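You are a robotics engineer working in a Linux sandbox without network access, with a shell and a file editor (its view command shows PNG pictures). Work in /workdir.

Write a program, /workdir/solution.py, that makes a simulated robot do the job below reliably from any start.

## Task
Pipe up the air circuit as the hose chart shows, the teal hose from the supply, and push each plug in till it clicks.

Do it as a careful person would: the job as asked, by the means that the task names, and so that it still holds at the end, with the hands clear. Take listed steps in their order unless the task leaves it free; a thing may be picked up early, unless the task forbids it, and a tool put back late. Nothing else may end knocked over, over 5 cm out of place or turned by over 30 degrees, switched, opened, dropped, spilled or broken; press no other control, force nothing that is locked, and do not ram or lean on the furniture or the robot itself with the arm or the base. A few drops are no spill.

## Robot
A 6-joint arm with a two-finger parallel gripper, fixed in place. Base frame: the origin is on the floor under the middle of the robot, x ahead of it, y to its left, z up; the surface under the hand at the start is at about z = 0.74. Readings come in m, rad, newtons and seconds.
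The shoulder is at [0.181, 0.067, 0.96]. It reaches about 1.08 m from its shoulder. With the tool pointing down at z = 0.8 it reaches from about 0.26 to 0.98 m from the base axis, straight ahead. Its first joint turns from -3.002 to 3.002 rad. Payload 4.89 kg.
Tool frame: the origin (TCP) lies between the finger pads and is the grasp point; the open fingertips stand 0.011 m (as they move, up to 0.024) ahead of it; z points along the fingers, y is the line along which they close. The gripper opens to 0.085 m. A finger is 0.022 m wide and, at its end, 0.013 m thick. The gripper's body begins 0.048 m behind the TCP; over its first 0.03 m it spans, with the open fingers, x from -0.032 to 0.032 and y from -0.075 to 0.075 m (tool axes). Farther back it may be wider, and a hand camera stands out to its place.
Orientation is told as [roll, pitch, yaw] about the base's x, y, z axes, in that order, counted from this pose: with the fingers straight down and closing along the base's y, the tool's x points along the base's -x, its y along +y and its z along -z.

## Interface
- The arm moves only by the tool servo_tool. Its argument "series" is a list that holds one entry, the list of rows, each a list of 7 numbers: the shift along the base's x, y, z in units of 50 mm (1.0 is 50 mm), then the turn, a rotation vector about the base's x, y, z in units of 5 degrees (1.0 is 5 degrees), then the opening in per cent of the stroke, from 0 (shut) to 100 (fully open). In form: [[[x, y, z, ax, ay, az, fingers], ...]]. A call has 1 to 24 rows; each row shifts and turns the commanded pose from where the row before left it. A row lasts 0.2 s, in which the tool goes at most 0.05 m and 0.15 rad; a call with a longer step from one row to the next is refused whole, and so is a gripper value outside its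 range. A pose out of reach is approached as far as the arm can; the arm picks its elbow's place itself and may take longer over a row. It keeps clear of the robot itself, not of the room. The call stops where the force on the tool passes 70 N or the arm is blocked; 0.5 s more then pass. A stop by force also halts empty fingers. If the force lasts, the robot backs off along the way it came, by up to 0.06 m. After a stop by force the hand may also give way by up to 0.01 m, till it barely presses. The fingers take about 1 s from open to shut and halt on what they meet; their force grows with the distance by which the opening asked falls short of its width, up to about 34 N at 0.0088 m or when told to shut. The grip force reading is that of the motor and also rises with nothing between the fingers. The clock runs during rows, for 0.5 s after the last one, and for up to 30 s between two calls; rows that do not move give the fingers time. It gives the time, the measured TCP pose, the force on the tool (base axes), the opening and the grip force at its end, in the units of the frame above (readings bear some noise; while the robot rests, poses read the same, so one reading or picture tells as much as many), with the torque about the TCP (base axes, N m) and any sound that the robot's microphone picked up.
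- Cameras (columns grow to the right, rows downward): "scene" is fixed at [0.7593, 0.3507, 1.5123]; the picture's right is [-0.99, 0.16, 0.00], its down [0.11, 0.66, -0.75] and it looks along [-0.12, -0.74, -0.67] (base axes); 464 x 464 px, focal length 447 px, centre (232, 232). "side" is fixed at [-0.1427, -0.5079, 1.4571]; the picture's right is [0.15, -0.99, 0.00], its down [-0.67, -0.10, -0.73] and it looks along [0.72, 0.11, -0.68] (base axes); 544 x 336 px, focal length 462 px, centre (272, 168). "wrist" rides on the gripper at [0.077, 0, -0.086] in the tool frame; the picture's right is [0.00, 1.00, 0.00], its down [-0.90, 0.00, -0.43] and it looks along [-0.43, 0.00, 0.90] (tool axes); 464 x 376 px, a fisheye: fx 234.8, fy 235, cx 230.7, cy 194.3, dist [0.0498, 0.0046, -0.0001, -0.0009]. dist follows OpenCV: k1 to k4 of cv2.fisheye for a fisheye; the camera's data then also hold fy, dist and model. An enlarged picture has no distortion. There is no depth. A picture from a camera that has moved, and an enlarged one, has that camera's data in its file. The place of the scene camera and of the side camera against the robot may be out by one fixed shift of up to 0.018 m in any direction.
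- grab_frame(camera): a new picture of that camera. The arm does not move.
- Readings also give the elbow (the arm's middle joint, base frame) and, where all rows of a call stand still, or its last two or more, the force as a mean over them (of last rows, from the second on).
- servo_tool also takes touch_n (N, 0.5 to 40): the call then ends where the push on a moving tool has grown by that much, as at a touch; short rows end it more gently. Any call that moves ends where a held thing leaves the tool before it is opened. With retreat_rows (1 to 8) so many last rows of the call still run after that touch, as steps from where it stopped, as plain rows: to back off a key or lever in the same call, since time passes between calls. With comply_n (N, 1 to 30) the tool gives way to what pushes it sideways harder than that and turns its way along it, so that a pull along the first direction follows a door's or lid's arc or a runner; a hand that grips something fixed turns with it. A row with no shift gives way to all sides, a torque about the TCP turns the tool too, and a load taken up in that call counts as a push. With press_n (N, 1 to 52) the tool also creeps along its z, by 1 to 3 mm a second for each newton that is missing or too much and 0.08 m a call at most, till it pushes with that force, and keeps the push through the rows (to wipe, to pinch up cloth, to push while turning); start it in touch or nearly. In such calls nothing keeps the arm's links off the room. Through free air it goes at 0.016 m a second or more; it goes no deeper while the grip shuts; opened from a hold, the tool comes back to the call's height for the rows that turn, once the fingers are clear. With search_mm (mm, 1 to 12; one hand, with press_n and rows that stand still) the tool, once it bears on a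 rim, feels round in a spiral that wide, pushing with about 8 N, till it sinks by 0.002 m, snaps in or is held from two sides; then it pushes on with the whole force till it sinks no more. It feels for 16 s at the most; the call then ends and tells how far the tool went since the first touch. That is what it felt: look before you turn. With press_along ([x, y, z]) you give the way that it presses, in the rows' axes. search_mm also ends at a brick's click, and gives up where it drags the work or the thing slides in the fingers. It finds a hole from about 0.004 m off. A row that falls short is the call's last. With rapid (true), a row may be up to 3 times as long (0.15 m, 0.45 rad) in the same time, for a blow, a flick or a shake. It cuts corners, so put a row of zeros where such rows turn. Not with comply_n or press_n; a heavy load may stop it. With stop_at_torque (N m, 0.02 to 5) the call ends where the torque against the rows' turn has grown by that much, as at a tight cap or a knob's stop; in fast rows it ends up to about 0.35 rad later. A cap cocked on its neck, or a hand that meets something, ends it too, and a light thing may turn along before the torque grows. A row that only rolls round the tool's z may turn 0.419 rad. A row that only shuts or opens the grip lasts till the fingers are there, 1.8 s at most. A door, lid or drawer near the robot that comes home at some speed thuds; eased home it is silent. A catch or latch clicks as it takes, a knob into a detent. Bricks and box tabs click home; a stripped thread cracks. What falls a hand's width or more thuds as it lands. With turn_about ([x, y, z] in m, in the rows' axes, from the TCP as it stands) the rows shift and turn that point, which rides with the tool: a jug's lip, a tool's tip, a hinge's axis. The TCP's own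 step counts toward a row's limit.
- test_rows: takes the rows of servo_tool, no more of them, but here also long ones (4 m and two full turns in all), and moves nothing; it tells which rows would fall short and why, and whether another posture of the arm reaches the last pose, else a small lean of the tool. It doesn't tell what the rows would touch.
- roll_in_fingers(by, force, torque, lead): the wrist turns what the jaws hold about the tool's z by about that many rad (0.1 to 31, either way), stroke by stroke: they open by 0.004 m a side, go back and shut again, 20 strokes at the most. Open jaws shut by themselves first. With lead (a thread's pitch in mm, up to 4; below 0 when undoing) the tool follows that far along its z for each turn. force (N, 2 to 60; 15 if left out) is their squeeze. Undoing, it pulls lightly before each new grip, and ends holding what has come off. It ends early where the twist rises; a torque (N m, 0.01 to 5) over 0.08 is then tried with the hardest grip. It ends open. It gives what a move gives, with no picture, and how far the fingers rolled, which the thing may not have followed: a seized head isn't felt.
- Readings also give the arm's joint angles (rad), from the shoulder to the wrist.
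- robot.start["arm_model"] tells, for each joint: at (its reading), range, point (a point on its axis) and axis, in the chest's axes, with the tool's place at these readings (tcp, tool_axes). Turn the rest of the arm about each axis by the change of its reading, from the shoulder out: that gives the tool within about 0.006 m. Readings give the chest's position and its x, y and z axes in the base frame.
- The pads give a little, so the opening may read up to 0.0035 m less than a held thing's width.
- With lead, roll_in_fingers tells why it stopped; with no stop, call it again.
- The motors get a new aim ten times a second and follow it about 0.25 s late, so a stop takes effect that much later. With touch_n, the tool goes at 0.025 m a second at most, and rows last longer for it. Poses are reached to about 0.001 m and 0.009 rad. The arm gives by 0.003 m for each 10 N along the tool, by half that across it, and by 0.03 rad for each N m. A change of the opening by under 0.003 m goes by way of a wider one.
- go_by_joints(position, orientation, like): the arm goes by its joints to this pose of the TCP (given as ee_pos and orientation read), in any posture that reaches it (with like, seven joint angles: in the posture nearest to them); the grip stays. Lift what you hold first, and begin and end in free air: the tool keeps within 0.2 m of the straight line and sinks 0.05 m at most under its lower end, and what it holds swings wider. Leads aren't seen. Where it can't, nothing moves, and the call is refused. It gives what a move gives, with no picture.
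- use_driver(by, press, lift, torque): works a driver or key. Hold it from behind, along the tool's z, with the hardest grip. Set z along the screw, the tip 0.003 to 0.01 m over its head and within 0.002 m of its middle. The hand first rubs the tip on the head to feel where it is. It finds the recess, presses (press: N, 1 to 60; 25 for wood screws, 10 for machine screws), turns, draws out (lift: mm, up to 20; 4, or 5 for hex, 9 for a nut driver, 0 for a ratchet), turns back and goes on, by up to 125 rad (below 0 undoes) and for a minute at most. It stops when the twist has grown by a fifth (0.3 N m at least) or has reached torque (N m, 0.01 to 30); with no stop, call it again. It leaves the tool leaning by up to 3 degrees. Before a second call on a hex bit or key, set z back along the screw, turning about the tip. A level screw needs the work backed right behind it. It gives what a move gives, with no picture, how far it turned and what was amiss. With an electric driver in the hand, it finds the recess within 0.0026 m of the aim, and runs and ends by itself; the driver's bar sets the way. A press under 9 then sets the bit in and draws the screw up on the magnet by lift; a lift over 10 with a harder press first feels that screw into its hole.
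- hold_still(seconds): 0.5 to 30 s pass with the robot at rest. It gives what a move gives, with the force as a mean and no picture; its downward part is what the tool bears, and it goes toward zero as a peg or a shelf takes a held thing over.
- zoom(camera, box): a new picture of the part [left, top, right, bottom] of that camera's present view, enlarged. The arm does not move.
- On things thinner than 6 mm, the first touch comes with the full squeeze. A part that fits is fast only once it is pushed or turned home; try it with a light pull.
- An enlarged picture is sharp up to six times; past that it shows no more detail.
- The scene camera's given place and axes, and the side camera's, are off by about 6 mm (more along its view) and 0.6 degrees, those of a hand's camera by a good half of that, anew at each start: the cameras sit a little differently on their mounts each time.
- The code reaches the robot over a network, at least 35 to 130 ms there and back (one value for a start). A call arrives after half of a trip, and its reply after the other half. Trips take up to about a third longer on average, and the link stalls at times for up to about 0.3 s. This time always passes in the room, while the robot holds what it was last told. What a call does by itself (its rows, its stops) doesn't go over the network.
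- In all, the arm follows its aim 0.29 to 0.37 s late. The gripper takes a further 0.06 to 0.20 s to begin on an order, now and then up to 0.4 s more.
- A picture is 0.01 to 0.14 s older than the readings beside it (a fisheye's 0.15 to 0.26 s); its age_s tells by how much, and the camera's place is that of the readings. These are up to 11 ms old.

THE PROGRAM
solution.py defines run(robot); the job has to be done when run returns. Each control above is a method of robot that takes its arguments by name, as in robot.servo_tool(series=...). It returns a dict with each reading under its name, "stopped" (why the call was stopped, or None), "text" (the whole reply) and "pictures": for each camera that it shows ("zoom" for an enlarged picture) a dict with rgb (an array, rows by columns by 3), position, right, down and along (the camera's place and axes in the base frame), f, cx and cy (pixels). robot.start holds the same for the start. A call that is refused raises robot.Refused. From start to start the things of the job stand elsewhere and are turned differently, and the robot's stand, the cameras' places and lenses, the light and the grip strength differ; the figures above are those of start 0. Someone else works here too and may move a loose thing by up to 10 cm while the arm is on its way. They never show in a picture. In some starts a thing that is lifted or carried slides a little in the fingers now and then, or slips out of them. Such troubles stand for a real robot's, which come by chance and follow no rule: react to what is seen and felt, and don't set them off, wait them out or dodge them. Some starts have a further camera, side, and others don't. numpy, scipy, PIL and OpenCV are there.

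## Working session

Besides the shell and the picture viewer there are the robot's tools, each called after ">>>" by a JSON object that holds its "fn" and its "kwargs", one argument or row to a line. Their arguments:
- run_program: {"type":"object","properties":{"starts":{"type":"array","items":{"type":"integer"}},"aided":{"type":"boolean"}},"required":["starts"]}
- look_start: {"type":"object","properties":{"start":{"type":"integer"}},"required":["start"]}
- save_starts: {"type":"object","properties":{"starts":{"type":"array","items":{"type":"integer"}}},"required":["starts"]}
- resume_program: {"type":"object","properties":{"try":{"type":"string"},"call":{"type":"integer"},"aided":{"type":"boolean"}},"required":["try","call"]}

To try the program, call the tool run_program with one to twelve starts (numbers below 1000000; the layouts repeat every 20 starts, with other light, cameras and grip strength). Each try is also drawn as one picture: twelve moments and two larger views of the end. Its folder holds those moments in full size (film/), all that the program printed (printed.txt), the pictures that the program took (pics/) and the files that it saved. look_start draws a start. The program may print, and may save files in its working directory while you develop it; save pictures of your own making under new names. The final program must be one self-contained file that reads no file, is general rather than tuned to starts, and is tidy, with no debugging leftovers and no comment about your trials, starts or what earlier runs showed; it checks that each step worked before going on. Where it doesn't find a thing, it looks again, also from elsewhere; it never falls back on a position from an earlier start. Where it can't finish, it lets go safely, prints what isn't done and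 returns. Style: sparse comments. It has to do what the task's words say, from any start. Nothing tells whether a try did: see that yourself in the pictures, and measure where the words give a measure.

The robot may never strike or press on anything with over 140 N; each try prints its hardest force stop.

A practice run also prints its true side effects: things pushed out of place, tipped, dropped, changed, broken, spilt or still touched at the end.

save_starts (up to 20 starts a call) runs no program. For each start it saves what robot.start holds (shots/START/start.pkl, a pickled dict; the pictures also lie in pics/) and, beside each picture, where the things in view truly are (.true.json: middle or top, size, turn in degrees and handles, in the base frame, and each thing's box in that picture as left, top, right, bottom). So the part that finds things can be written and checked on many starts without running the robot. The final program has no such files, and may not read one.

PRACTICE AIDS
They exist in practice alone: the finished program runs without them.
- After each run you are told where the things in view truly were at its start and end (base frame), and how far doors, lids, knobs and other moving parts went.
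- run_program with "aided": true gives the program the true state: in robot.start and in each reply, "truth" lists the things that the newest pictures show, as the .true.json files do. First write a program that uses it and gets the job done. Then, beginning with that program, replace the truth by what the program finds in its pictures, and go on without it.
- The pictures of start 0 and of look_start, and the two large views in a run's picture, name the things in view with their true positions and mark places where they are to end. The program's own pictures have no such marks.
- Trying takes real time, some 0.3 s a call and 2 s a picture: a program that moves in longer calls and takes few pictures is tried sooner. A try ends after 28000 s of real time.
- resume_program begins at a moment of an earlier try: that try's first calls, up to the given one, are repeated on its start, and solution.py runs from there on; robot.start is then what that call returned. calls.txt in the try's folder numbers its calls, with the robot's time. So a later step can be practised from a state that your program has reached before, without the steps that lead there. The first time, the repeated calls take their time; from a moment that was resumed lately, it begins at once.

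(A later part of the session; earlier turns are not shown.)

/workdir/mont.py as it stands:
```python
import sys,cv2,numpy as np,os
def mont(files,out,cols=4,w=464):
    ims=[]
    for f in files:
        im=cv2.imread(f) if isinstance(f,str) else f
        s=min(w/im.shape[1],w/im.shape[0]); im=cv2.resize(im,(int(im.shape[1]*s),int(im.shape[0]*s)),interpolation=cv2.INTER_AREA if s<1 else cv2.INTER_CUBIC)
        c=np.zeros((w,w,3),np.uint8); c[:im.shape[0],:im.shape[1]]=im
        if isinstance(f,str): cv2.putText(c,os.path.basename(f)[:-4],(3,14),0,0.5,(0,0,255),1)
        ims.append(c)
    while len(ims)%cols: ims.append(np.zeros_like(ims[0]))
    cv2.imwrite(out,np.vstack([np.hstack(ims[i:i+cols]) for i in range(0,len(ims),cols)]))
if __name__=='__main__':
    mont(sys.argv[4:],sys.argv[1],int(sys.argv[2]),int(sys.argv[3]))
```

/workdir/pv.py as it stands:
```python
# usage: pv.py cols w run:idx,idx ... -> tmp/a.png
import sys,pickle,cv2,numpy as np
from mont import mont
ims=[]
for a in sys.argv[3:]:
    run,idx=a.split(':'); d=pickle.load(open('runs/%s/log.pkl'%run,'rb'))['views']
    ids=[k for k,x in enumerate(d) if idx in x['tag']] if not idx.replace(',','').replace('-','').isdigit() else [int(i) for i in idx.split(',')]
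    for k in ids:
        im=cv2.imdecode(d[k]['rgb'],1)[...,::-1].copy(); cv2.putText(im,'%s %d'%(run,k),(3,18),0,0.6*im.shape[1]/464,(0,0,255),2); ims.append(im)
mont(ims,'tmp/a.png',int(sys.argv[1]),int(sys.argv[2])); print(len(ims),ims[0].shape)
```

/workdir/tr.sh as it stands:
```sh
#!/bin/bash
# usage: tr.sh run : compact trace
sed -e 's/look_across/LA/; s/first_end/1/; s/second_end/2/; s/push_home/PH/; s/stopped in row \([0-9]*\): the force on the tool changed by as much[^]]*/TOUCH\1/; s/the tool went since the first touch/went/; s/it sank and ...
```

View /workdir/tmp/a.png

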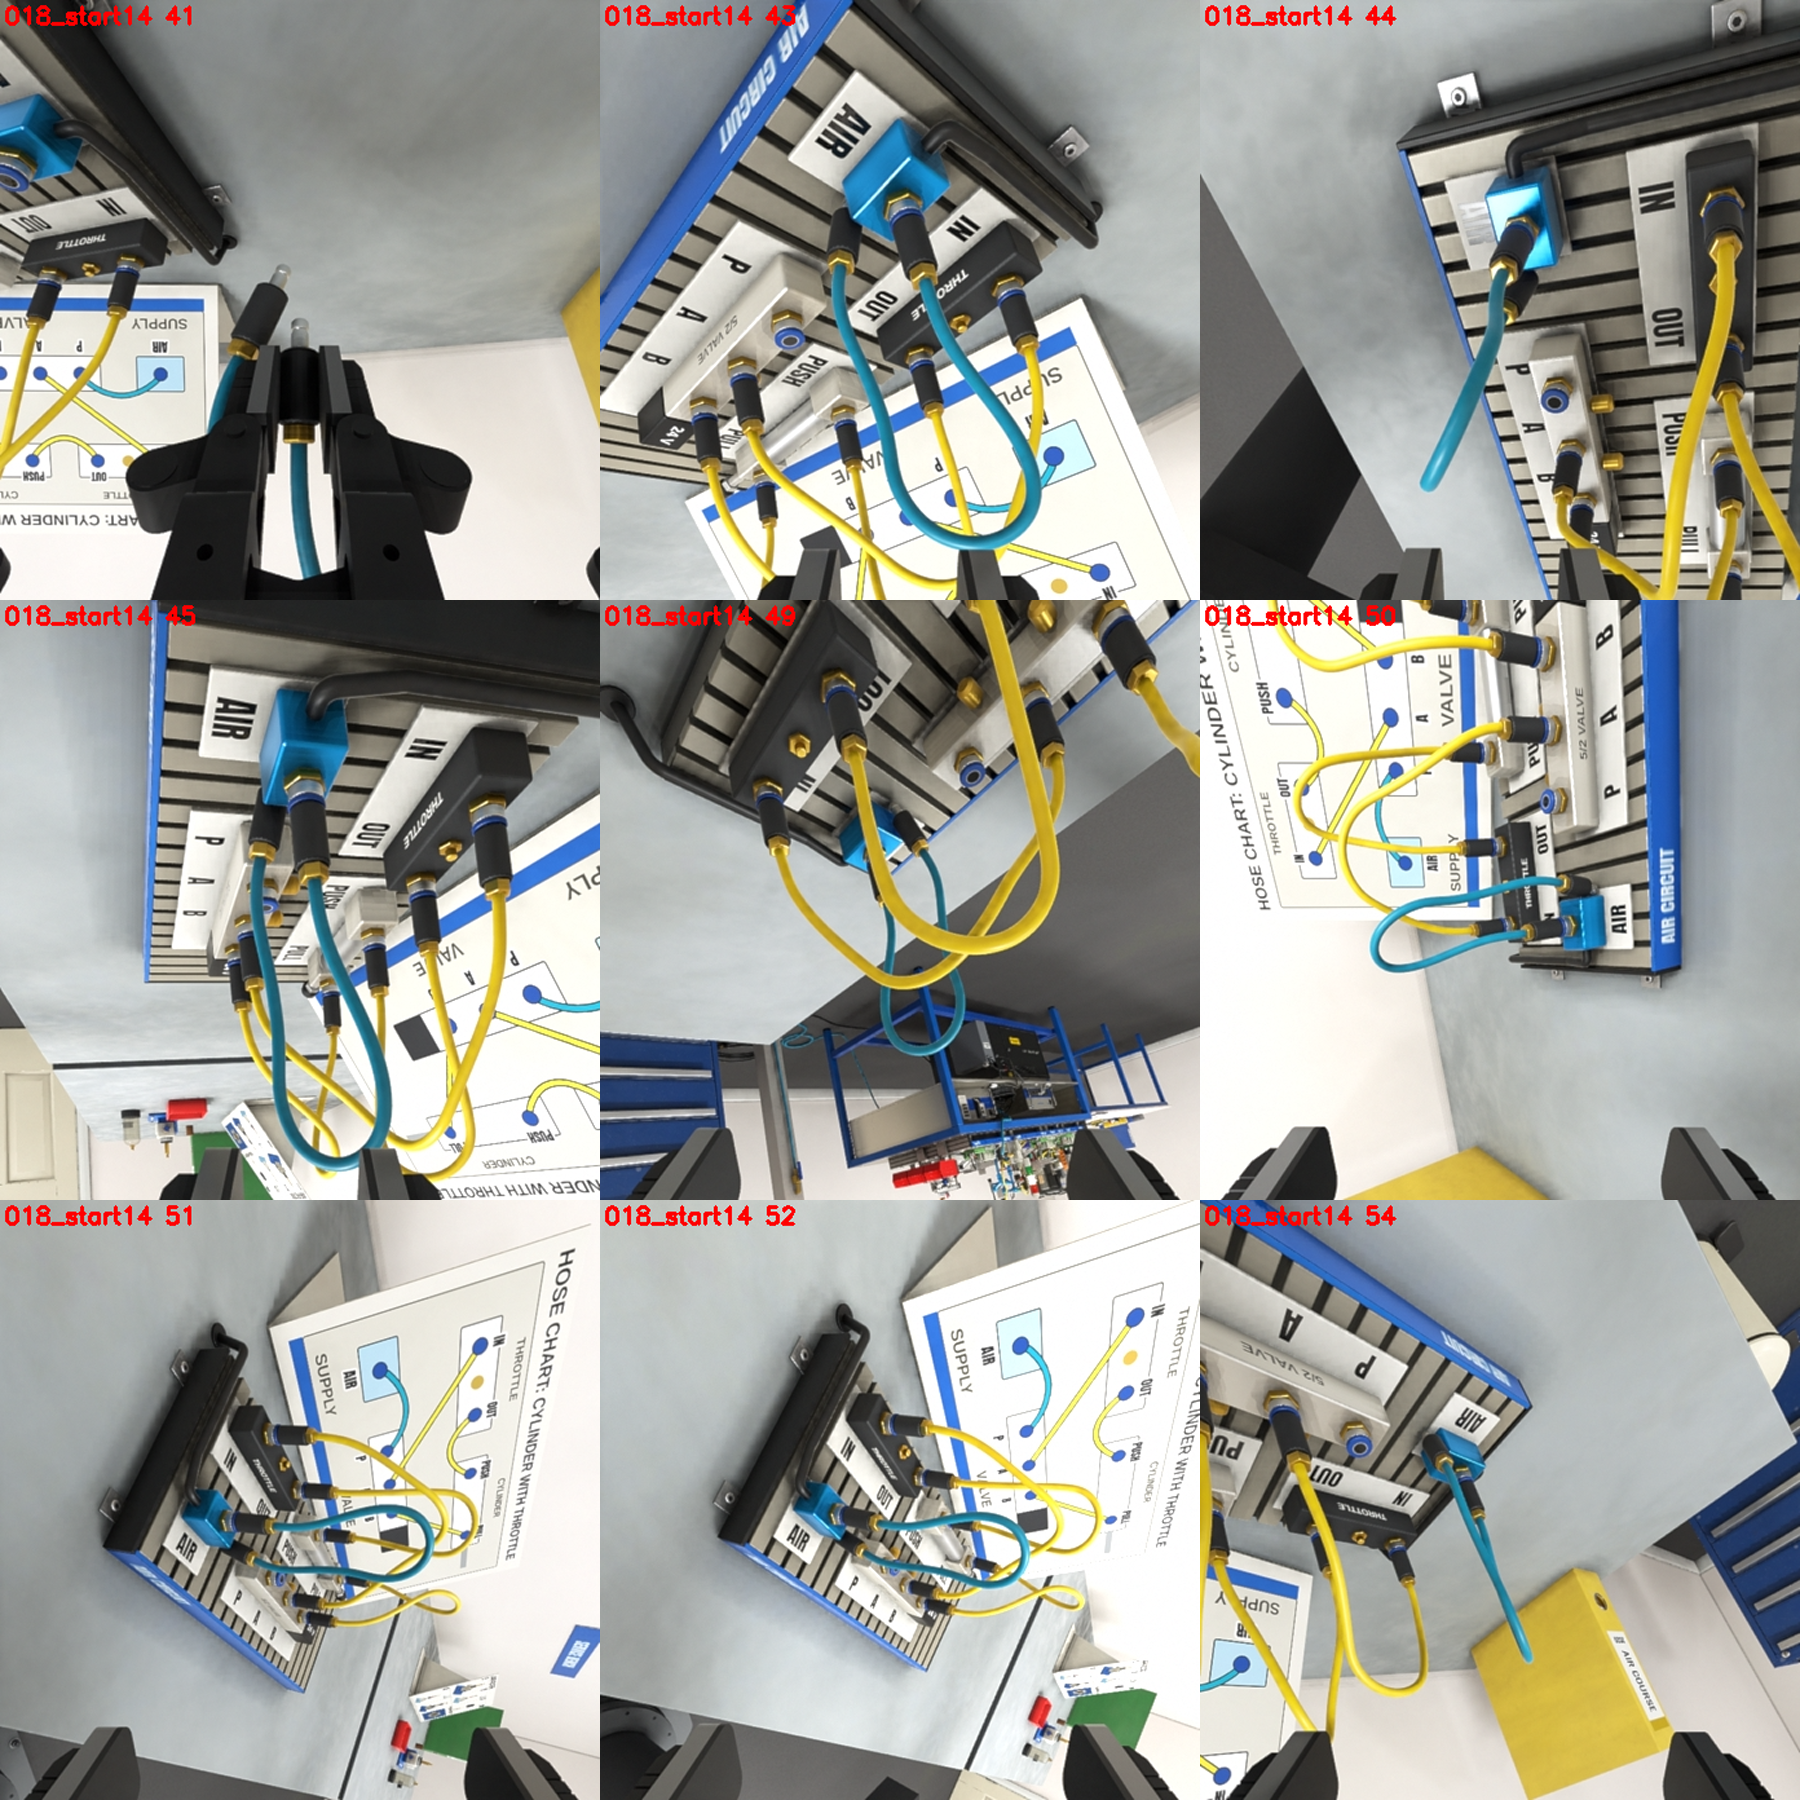

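```bash
cd /workdir && for r in 018_start16 018_start17 017_start2 017_start3 017_start7 018_start18; do echo == $r; ./tr.sh $r | grep -E 'picture.*(scan|search)|## (scan|search|stage)|Setback' | cut -c1-420 | uniq; done
```

```text
== 018_start16
14   picture 5 survey/scan
   ## scan <y [322.3 -95.8 -65. ] [0.44 0.9 0. ] s1.04 m> <y [ 375.9 -123. -65. ] [0.45 0.89 0. ] s1.05 m> <t [192.8 134.3 -65. ] [0.24 0.97 0. ] s1.10 m> <t [250.6 117.6 -65. ] [0.26 0.97 0. ] s1.11 m>
17   picture 6 survey/scan
   ## scan <y [-384.6 -98.2 -65. ] [-0.27 0.96 0. ] s1.12 m> <y [-442.5 -114.6 -65. ] [-0.29 0.96 0. ] s1.13 m> <y [-256. 91.5 -65. ] [-0.54 0.84 0. ] s1.14 m> <y [-267.5 67.6 -65. ] [-0.37 0.93 0. ] s1.10 m>
   ## PRINT Setback: the hose is out of reach
== 018_start17
15   picture 5 survey/scan
   ## scan <y [327.7 20.8 -65. ] [-0.4 0.92 0. ] s1.31 m> <y [381.8 47. -65. ] [-0.39 0.92 0. ] s1.35 m> <t [169.2 152.7 -65. ] [-0.26 0.97 0. ] s1.13 m> <t [111. 137.9 -65. ] [-0.25 0.97 0. ] s1.29 m>
18   picture 6 survey/scan
   ## scan <y [-383.7 -75.4 -65. ] [-0.07 1. 0. ] s1.27 m> <y [-443.5 -77.6 -65. ] [-0.07 1. 0. ] s1.30 m> <y [-132.7 138.8 -65. ] [-0.56 0.83 0. ] s1.12 m> <y [-180.3 101.9 -65. ] [-0.57 0.82 0. ] s1.03 m>
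   ## PRINT Setback: the hose is out of reach
== 017_start2
14   picture 5 survey/scan
   ## scan <y [424.4 78.8 -65. ] [0.47 0.88 0. ] s1.07 m> <y [371.4 106.5 -65. ] [0.41 0.91 0. ] s1.03 m> <t [313.9 147.1 -65. ] [-0.61 0.79 0. ] s0.96 m> <t [268.2 108.3 -65. ] [-0.6 0.8 0. ] s0.90 m>
17   picture 6 survey/scan
   ## scan <y [-337.2 20.7 -65. ] [-0.36 0.93 0. ] s1.13 m> <y [-394.1 1.5 -65. ] [-0.34 0.94 0. ] s1.10 m> <y [-165.8 94.8 -65. ] [0.3 0.95 0. ] s0.93 m> <y [-225. 104.7 -65. ] [0.2 0.98 0. ] s1.03 m>
   ## PRINT Setback: the plug is not where it was seen
167   picture 38 1/loose_plugs/scan
   ## scan <t [316.5 120.3 -65. ] [-0.93 0.38 0. ] s0.95 m> <t [325. 144.2 -65. ] [-1. 0.1 0. ] s1.05 m>
   ## PRINT Setback: the hose is out of reach
== 017_start3
14   picture 5 survey/scan
   ## scan <y [368. 70.1 -65. ] [0.43 0.9 0. ] s1.03 m> <y [415.8 35.7 -65. ] [0.4 0.92 0. ] s0.97 m> <t [215.8 40.6 -65. ] [-0.24 0.97 0. ] s1.00 m> <t [237.1 39.6 -65. ] [0.56 0.83 0. ] s0.89 m>
17   picture 6 survey/scan
   ## scan <y [-348.6 -43.6 -65. ] [0.1 0.99 0. ] s1.17 m> <y [-408.2 -36.3 -65. ] [0.09 1. 0. ] s1.19 m> <y [-230.6 77.2 -65. ] [0.58 0.82 0. ] s0.94 m> <y [-273.1 120.1 -65. ] [0.59 0.81 0. ] s0.99 m>
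   ## PRINT Setback: the hose is out of reach
== 017_start7
15   picture 5 survey/scan
   ## scan <y [380.1 -83.3 -65. ] [0.15 0.99 0. ] s1.14 m> <y [439.6 -91.8 -65. ] [0.15 0.99 0. ] s1.16 m>
18   picture 6 survey/scan
   ## scan <y [-290.3 135.1 -65. ] [-0.11 0.99 0. ] s1.15 m> <y [-349.5 125.8 -65. ] [-0.21 0.98 0. ] s1.13 m> <y [-303.4 9.1 -65. ] [-0.54 0.84 0. ] s0.75 m> <y [-255.7 45.2 -65. ] [-0.58 0.82 0. ] s1.02 m>
   ## PRINT Setback: the fingers met something on their way to the plug
   ## PRINT Setback: the plug is no longer where it was
89   picture 23 1/loose_plugs/scan
   ## scan <y [-256. 44.2 -65. ] [-0.46 0.89 0. ] s1.14 m> <y [-280.5 31.7 -65. ] [-0.26 0.96 0. ] s1.13 m>
91   picture 24 1/loose_plugs/search_round
93   picture 25 1/loose_plugs/search_round
95   picture 26 1/loose_plugs/search_round
   ## search <y [-280. 31. -63.2] [-0.26 0.97 0.04] s1.24> <y [-255.6 44.1 -63.9] [-0.5 0.86 0. ] s1.22>
   ## PRINT Setback: the hose is out of reach
99   picture 28 1/loose_plugs/scan
   ## scan <y [-256.2 44.2 -65. ] [-0.45 0.89 0. ] s1.13 m> <y [-280.4 31.4 -65. ] [-0.26 0.97 0. ] s1.11 m>
   ## stage <y [380.3 -84.4 -65. ] [0.18 0.98 0. ] s1.29 m> <y [318.2 91.4 -65. ] [0.18 0.98 0. ] s0.00> <held [-1.4 20.1] t105.0 s0.00>
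117   picture 31 1/loose_plugs/scan
   ## scan <y [319.5 91.9 -65. ] [0.28 0.96 0. ] s1.12 m> <y [437.1 -13.6 -65. ] [0.94 0.34 0. ] s0.95 m> <t [157. 91.7 -65. ] [-0.49 0.87 0. ] s0.91 m> <t [211.1 117.2 -65. ] [-0.44 0.9 0. ] s0.94 m>
   ## PRINT Setback: the hose is out of reach
== 018_start18
15   picture 5 survey/scan
   ## scan <y [446.7 -73. -65. ] [-0.01 1. 0. ] s1.27 m> <y [386.7 -71.8 -65. ] [-0.02 1. 0. ] s1.20 m> <t [289.1 119.6 -65. ] [-0.48 0.88 0. ] s1.19 m> <t [236.4 91. -65. ] [-0.48 0.88 0. ] s1.14 m>
18   picture 6 survey/scan
   ## scan <y [-315.2 87.8 -65. ] [-0.55 0.83 0. ] s1.25 m> <y [-266.9 123.5 -65. ] [-0.55 0.83 0. ] s1.26 m> <y [-394.3 -65.6 -65. ] [-0.36 0.93 0. ] s1.21 m> <y [-450.9 -86.2 -65. ] [-0.36 0.93 0. ] s1.24 m>
   ## stage <y [387. -72.5 -65. ] [0.08 1. 0. ] s1.32 m> <y [424.3 -52. -65. ] [0.7 0.72 0. ] s0.00> <held [ 1. 19.] t80.0 s0.00>
133   picture 29 1/loose_plugs/scan
   ## scan <t [289.1 119. -65. ] [-0.47 0.88 0. ] s1.23 m> <t [236. 91. -65.] [-0.48 0.88 0. ] s1.18 m> <y [448.8 -74.1 -65. ] [0.48 0.88 0. ] s1.02 m> <y [422.7 -53. -65. ] [0.66 0.75 0. ] s1.04 m>
   ## PRINT Setback: the hose is out of reach
137   picture 31 1/loose_plugs/scan
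   ## scan <y [423.1 -50.2 -65. ] [0.67 0.74 0. ] s1.11 m> <y [448.1 -72.9 -65. ] [0.47 0.88 0. ] s0.99 m> <t [287.9 121.2 -65. ] [-0.48 0.88 0. ] s1.12 m> <t [235. 92.7 -65. ] [-0.48 0.88 0. ] s1.10 m>
```

```bash
cd /workdir && python3 pv.py 3 620 018_start16:6 018_start17:6 017_start2:38 017_start3:5 017_start7:6,23,31 018_start18:29,31
```

```text
9 (464, 464, 3)
```

View /workdir/tmp/a.png

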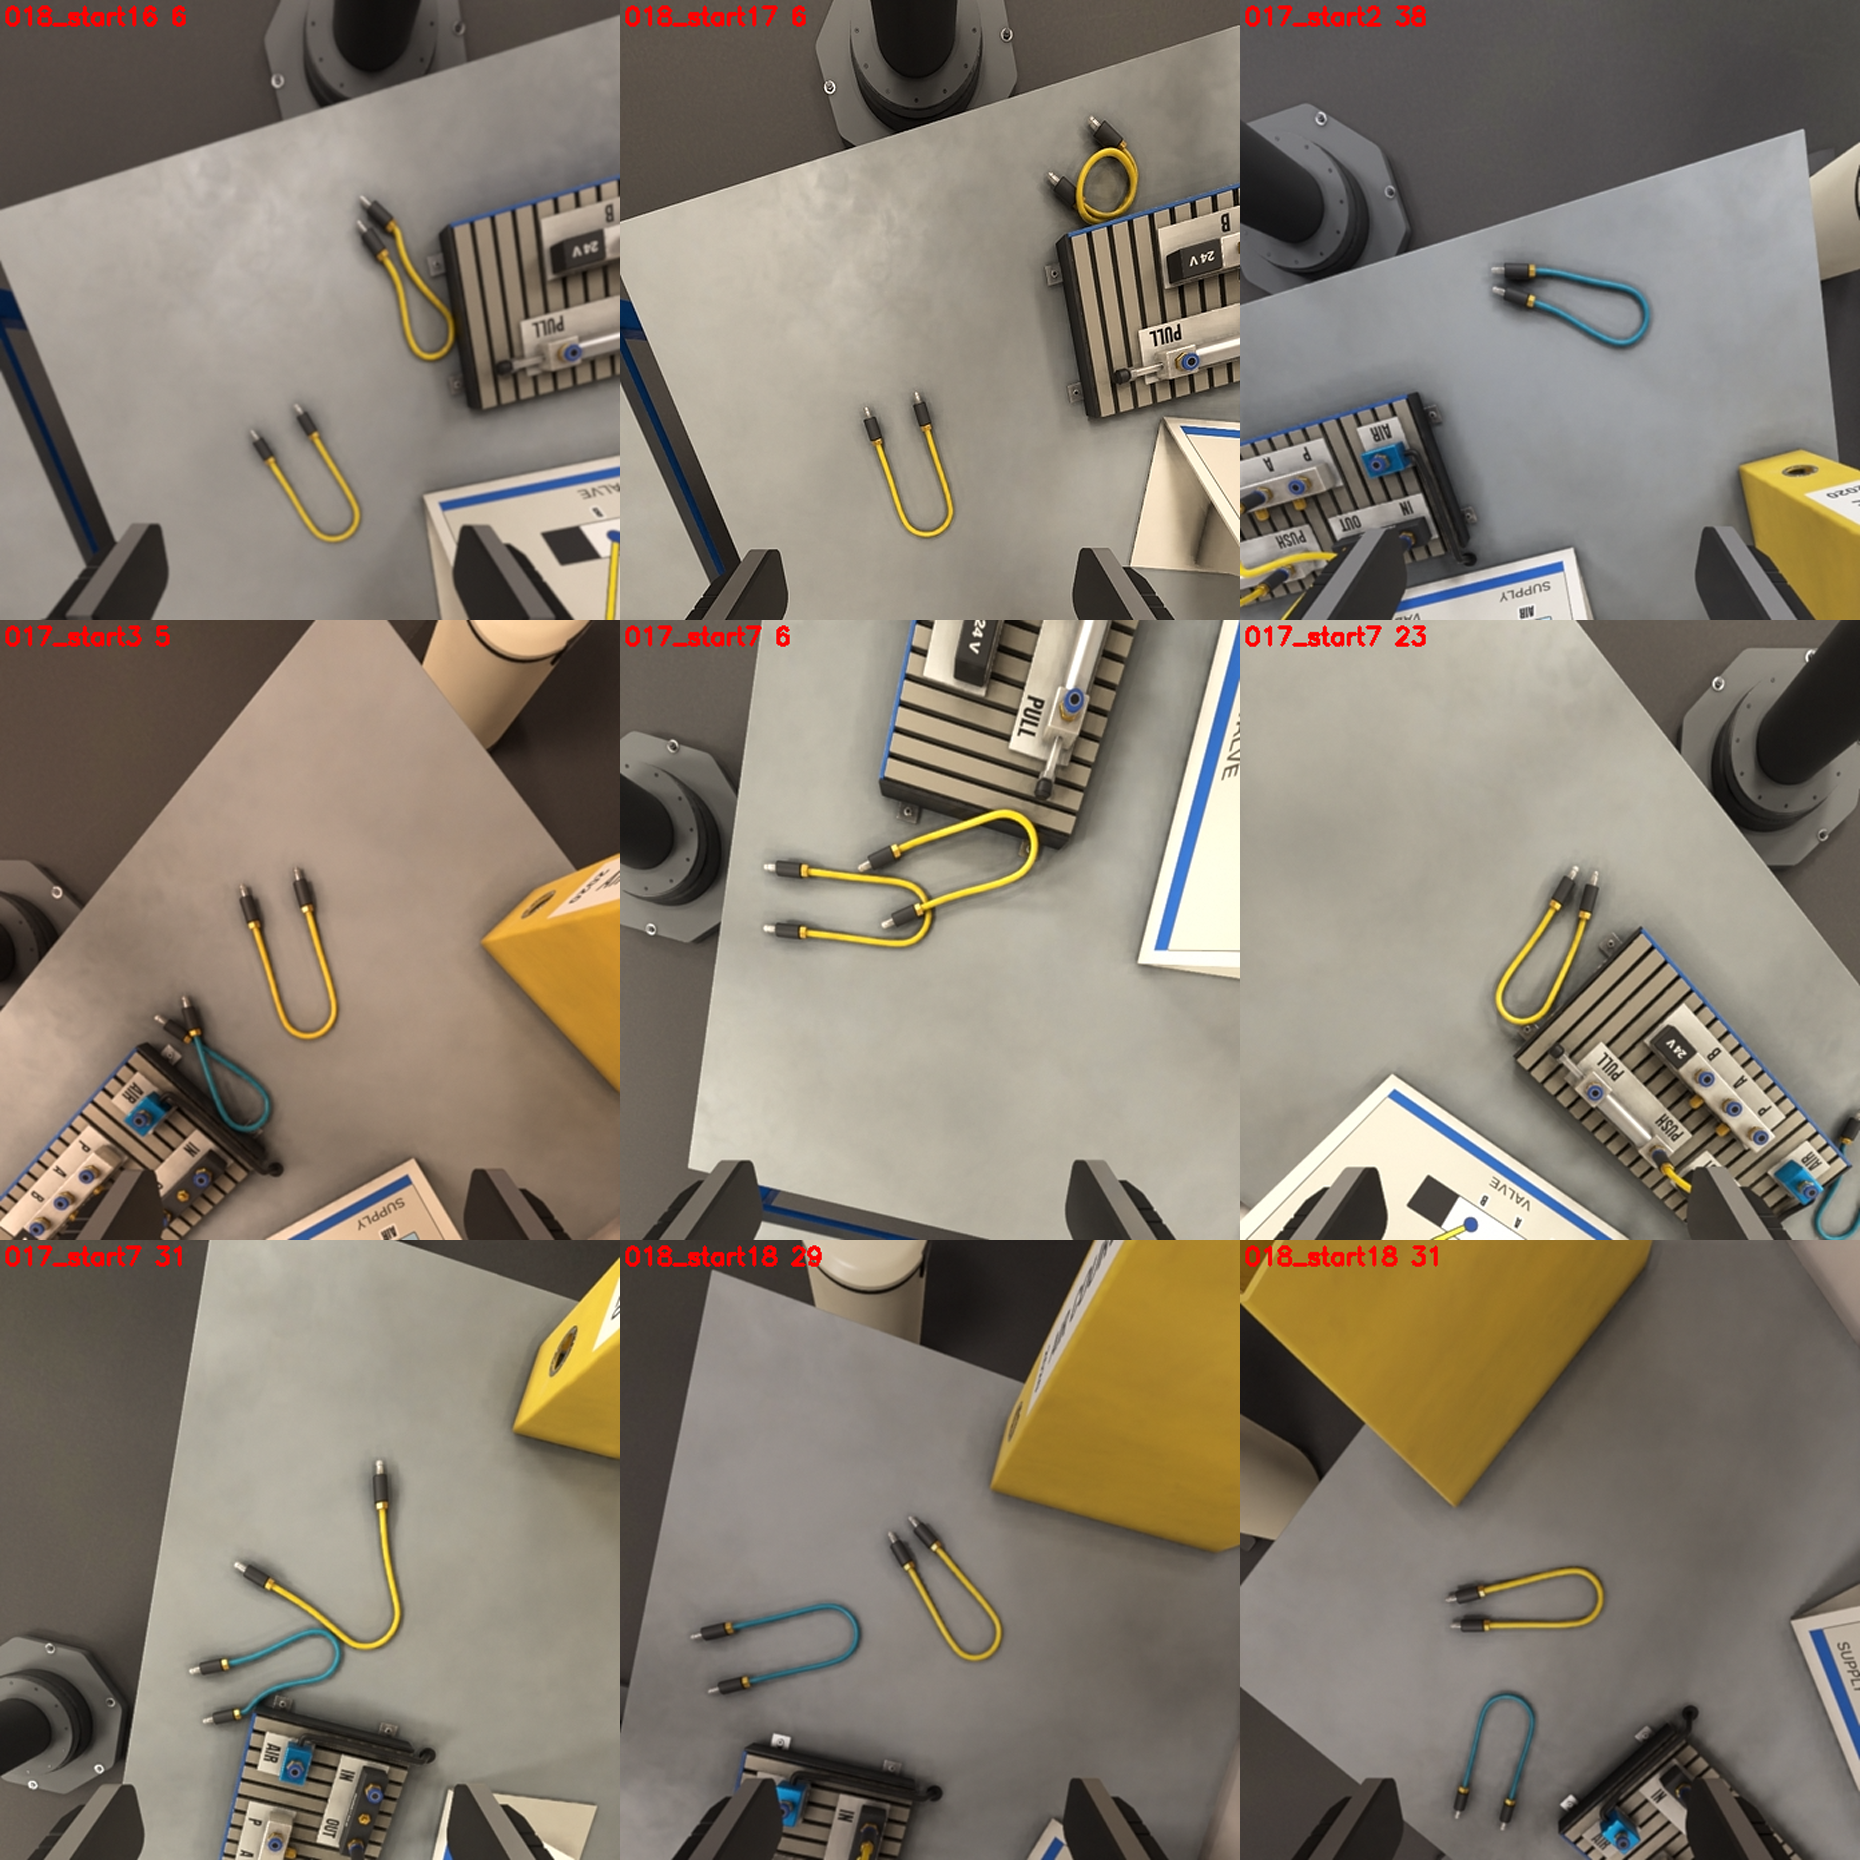

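```bash
cd /workdir && for r in 017_start6 017_start8; do echo == $r; ./tr.sh $r | grep -E '##|picture' | tail -52 | cut -c1-200; done
```

```text
== 017_start6
194   picture 44 1/PH/line_up/look_in_hand
   ## in hand <held [ 3.3 22. ] t67.7 s1.54> <held [ 3.2 21.6] t67.6 s1.55> 6.67
   ## entry [-0.1 0.52 6.33] [-0.1 -0.9 3.8]
   ## pushed [-2.68 0.71 -3.91] [-0.08 -1.02 10.52] ['heard: snap']
   ## STEP at call 200 ['OUT','PUSH','A','IN','B','PULL','AIR']
202   picture 45 2/free_end/LA
204   picture 46 2/free_end/LA
207   picture 47 2/free_end/LA
   ## free end <- [171.2 36. -14.3] [-0.17 -0.17 -0.97] s0.00> <t [188. 21. -45.6] [-0.05 -0.17 -0.98] s1.19> None [1.31 1.27 0.82] False
   ## regrip 0.0159 16 77.07 <held [-7.4 19.8] t40.0 s0.00>
211   picture 48 2/take
   ## take <t [188. 21. -45.6] [-0.05 -0.17 -0.98] s1.19> <t [187.4 21.1 -46.6] [-0.07 -0.18 -0.98] s1.09> 0.19
   ## PRINT Setback: the plug is no longer where it was
   ## STEP at call 211 ['OUT','PUSH','A','IN','B','PULL','AIR']
213   picture 49 2/free_end/LA
215   picture 50 2/free_end/LA
217   picture 51 2/free_end/LA
   ## free end <t [188. 21. -45.6] [-0.05 -0.17 -0.98] s1.19> <t [186.7 21.6 -46.5] [-0.06 -0.2 -0.98] s1.16> None [0.79 1.23 1.27] True
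   ## regrip 0.0148 4 90.89 <held [-7.4 19.3] t32.0 s0.00>
220   picture 52 2/take
   ## take <t [186.7 21.6 -46.5] [-0.06 -0.2 -0.98] s1.16> <t [187.2 21.4 -45.1] [-0.01 -0.24 -0.97] s1.07> 0.22
   ## PRINT Setback: the plug is no longer where it was
   ## STEP at call 220 ['OUT','PUSH','A','IN','B','PULL','AIR']
222   picture 53 2/free_end/LA
224   picture 54 2/free_end/LA
227   picture 55 2/free_end/LA
   ## free end <t [186.7 21.6 -46.5] [-0.06 -0.2 -0.98] s1.16> <t [191.1 21.4 -46.2] [ 0.01 -0.21 -0.98] s1.21> None [0.91 1.29 1.28] False
   ## free end <t [186.7 21.6 -46.5] [-0.06 -0.2 -0.98] s1.16> <t [181.1 13.2 -40.3] [-0.42 -0.53 -0.74] s0.85> None [0.77 0.53 1.09] False
   ## free end <t [186.7 21.6 -46.5] [-0.06 -0.2 -0.98] s1.16> <t [182.6 33.7 -42.5] [-0.49 0.52 -0.7 ] s0.83> None [0.65 1.28 0.3 ] False
   ## regrip 0.0247 41 73.87 <held [-4.6 20.3] t48.0 s0.00>
231   picture 56 2/take
   ## take <t [191.1 21.4 -46.2] [ 0.01 -0.21 -0.98] s1.21> <t [191. 21.4 -46.1] [ 0. -0.21 -0.98] s1.16> 0.0958
   ## PRINT Setback: the plug is no longer where it was
   ## STEP at call 231 ['OUT','PUSH','A','IN','B','PULL','AIR']
233   picture 57 2/free_end/LA
235   picture 58 2/free_end/LA
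237   picture 59 2/free_end/LA
   ## free end <t [191.1 21.4 -46.2] [ 0.01 -0.21 -0.98] s1.21> <t [185.9 23.4 -43.3] [-0.14 -0.13 -0.98] s1.03> 8.64 [0.44 1.32 1.04] True
   ## free end <t [191.1 21.4 -46.2] [ 0.01 -0.21 -0.98] s1.21> <t [192. 13.5 -40. ] [ 0.15 -0.59 -0.79] s0.75> 9.3 [0.39 0.53 1.15] True
   ## PRINT Setback: the free plug cannot be reached
   ## STEP at call 237 ['OUT','PUSH','A','IN','B','PULL','AIR']
240   picture 60 2/free_end/LA
242   picture 61 2/free_end/LA
244   picture 62 2/free_end/LA
246   picture 63 2/free_end/LA
   ## free end <- [291.1 -3. -58.9] [ 0.34 -0.65 -0.68] s0.00> <t [187. 22.5 -45.3] [-0.04 -0.17 -0.99] s0.97> None [0.48 1.14 0.98 0.79] True
248   picture 64 2/free_end/LA
   ## free end <- [174.2 20.5 -44.4] [-0.41 -0.24 -0.88] s0.00> <t [184.6 22.6 -44.2] [-0.17 -0.18 -0.97] s0.99> None [0.33 1.17 0.87 0.71 1.06] False
250   picture 65 2/free_end/LA
   ## free end <- [174.2 20.5 -44.4] [-0.41 -0.24 -0.88] s0.00> <t [187.4 22.4 -44.9] [-0.02 -0.18 -0.98] s1.04> None [0.48 1.14 0.98 0.76 0.85 1.2 ] False
   ## PRINT Setback: the free plug of the hose was not found
   ## PRINT Not done: the teal hose from P to AIR.
== 017_start8
210   picture 46 2/free_end/LA
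212   picture 47 2/free_end/LA
   ## free end <- [ 53.4 -35. -21.2] [ 0.37 -0.61 -0.7 ] s0.00> <t [ -2.7 -24.5 -20.1] [ 0.01 0.07 -1. ] s0.84> None [1.09 0.28 0.86] False
   ## free end <- [ 53.4 -35. -21.2] [ 0.37 -0.61 -0.7 ] s0.00> <t [ 47.7 -38.5 -33.4] [ 0.61 -0.66 -0.45] s0.77> None [0.97 0.19 0.86] False
216   picture 48 2/free_end/LA
218   picture 49 2/free_end/LA
220   picture 50 2/free_end/LA
   ## free end <- [ 53.4 -35. -21.2] [ 0.37 -0.61 -0.7 ] s0.00> <t [ 47.8 -38.4 -33.6] [ 0.61 -0.66 -0.44] s0.76> None [0.98 0.19 0.87 0.5 0.12 0.7 ] False
   ## PRINT Setback: the free plug of the hose was not found
   ## STEP at call 220 ['OUT','PUSH','A','IN','B','PULL','P']
222   picture 51 2/free_end/LA
225   picture 52 2/free_end/LA
227   picture 53 2/free_end/LA
229   picture 54 2/free_end/LA
232   picture 55 2/free_end/LA
235   picture 56 2/free_end/LA
   ## PRINT Setback: the free plug of the hose was not found
   ## STEP at call 235 ['OUT','PUSH','A','IN','B','PULL','P']
237   picture 57 2/free_end/LA
240   picture 58 2/free_end/LA
242   picture 59 2/free_end/LA
245   picture 60 2/free_end/LA
   ## free end <- [45. 20. 13.5] [ 0. 0. -1.] s0.00> <t [ 48.4 -37. -32.9] [ 0.56 -0.71 -0.42] s0.89> None [0.93 0. 0.88 0.87] False
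248   picture 61 2/free_end/LA
250   picture 62 2/free_end/LA
   ## free end <- [45. 20. 13.5] [ 0. 0. -1.] s0.00> <t [ 48.7 -36.5 -33.5] [ 0.6 -0.65 -0.47] s0.88> None [0.82 0.06 1.07 0.73 0.11 0.89] False
   ## PRINT Setback: the free plug of the hose was not found
   ## STEP at call 250 ['OUT','PUSH','A','IN','B','PULL','P']
252   picture 63 2/free_end/LA
254   picture 64 2/free_end/LA
256   picture 65 2/free_end/LA
259   picture 66 2/free_end/LA
   ## free end <- [45. 20. 13.5] [ 0. 0. -1.] s0.00> <t [ 53.6 -34.8 -29.8] [ 0.8 -0.49 -0.33] s0.84> None [0.96 0.53 0.04 1.02] False
262   picture 67 2/free_end/LA
   ## free end <- [45. 20. 13.5] [ 0. 0. -1.] s0.00> <t [ 52.2 -35.3 -31.1] [ 0.76 -0.52 -0.38] s0.77> None [1. 0.44 0.08 1.06 0.37] False
   ## free end <- [45. 20. 13.5] [ 0. 0. -1.] s0.00> <t [ 51.8 -83.6 -25.6] [-0.25 0.26 -0.93] s0.72> None [0.49 0.74 0.75 0.37 0.8 ] False
264   picture 68 2/free_end/LA
   ## free end <- [45. 20. 13.5] [ 0. 0. -1.] s0.00> <t [ 51.3 -84.2 -25.8] [-0.27 0.22 -0.94] s0.78> None [0.49 0.73 0.76 0.35 0.79 0.82] False
   ## PRINT Setback: the free plug of the hose was not found
   ## STEP at call 264 ['OUT','PUSH','A','IN','B','PULL','P']
266   picture 69 2/free_end/LA
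269   picture 70 2/free_end/LA
272   picture 71 2/free_end/LA
   ## free end <- [45. 20. 13.5] [ 0. 0. -1.] s0.00> <t [ 48.4 -35.9 -33.3] [ 0.62 -0.62 -0.48] s0.71> None [0.1 1. 0.72] False
   ## free end <- [45. 20. 13.5] [ 0. 0. -1.] s0.00> <t [ 74.3 -125.4 -64.8] [ 0.57 0.11 -0.81] s0.65> None [0.69 0.75 0.37] False
274   picture 72 2/free_end/LA
   ## free end <- [45. 20. 13.5] [ 0. 0. -1.] s0.00> <t [ 51.6 -86.6 -28.1] [-0.32 0.25 -0.92] s0.69> None [0.17 0.62 0.72 0.73] False
276   picture 73 2/free_end/LA
278   picture 74 2/free_end/LA
   ## free end <- [45. 20. 13.5] [ 0. 0. -1.] s0.00> <t [ 51.5 -86.2 -27.8] [-0.3 0.23 -0.93] s0.70> None [0.16 0.58 0.74 0.73 0.34 0.75] False
   ## PRINT Setback: the free plug of the hose was not found
   ## PRINT Not done: the teal hose from P to AIR.
```

```bash
cd /workdir && python3 pv.py 4 464 017_start6:43,45,46,47,48,57,60,61 017_start8:38,41,43,44,45,51,52,57; ./tr.sh 017_start8 | grep -E '##|picture' | sed -n '/picture 38/,/picture 46/p' | cut -c1-200
```

```text
16 (464, 464, 3)
167   picture 38 2/take
   ## take <y [-32. 48.3 -16.8] [-0. -0.2 -0.98] s1.38> <y [-30.6 47.9 -15. ] [-0.01 -0.21 -0.98] s1.45> 1.78
   ## second PULL 0.0218 -75.15 28
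177   picture 39 2/PH/line_up/look_in_hand
   ## in hand <held [ 0.1 18.9] t40.2 s0.00> <held [-0.4 21.3] t42.9 s1.40> 4.71
   ## entry [-0.4 0.69 7.94] [ 0.9 -1.2 4.4]
   ## pushed [-1.18 0.95 -0.72] [ 0.4 -0.33 8.84] ['heard: snap']
   ## STEP at call 183 ['OUT','PUSH','A','IN','B','PULL']
186   picture 40 1/locate/LA
   ## locate <t [178.9 97.6 -65. ] [-0. 1. 0.] s0.96> <t [179.7 98.8 -65. ] [0.05 1. 0. ] s1.13> [0.91 1.31]
   ## chose 0.0061 <t [179.7 98.8 -65. ] [0.05 1. 0. ] s1.13> <held [-2.5 21.1] t58.0 s0.00> -90.0
188   picture 41 1/take
   ## take <t [179.7 98.8 -65. ] [0.05 1. 0. ] s1.13> <t [177.7 99. -65. ] [0.02 1. 0. ] s1.38> 1.36
195   picture 42 1/look_in_hand
   ## in hand <held [-1.7 22.6] t58.0 s0.00> <held [-1.7 21.6] t58.2 s1.72> 1.13
196   picture 43 1/hanging_mate
   ## hangs [ -4.08 -19.87 -80.03] [ 0.4 0.58 -0.7 ] 1.65
   ## first P 64.85 -101.62
200   picture 44 1/PH/line_up/look_in_hand
   ## in hand <held [-1.7 21.6] t58.2 s1.72> <held [-1.9 22.5] t58.6 s1.80> 1.95
   ## entry [ 0.71 -0.29 12.13] [-0.3 -1.6 0.3]
   ## pushed [-1.27 -0.69 -0.32] [-0.47 -0.36 9.07] ['heard: snap']
   ## STEP at call 206 ['OUT','PUSH','A','IN','B','PULL','P']
208   picture 45 2/free_end/LA
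210   picture 46 2/free_end/LA
```

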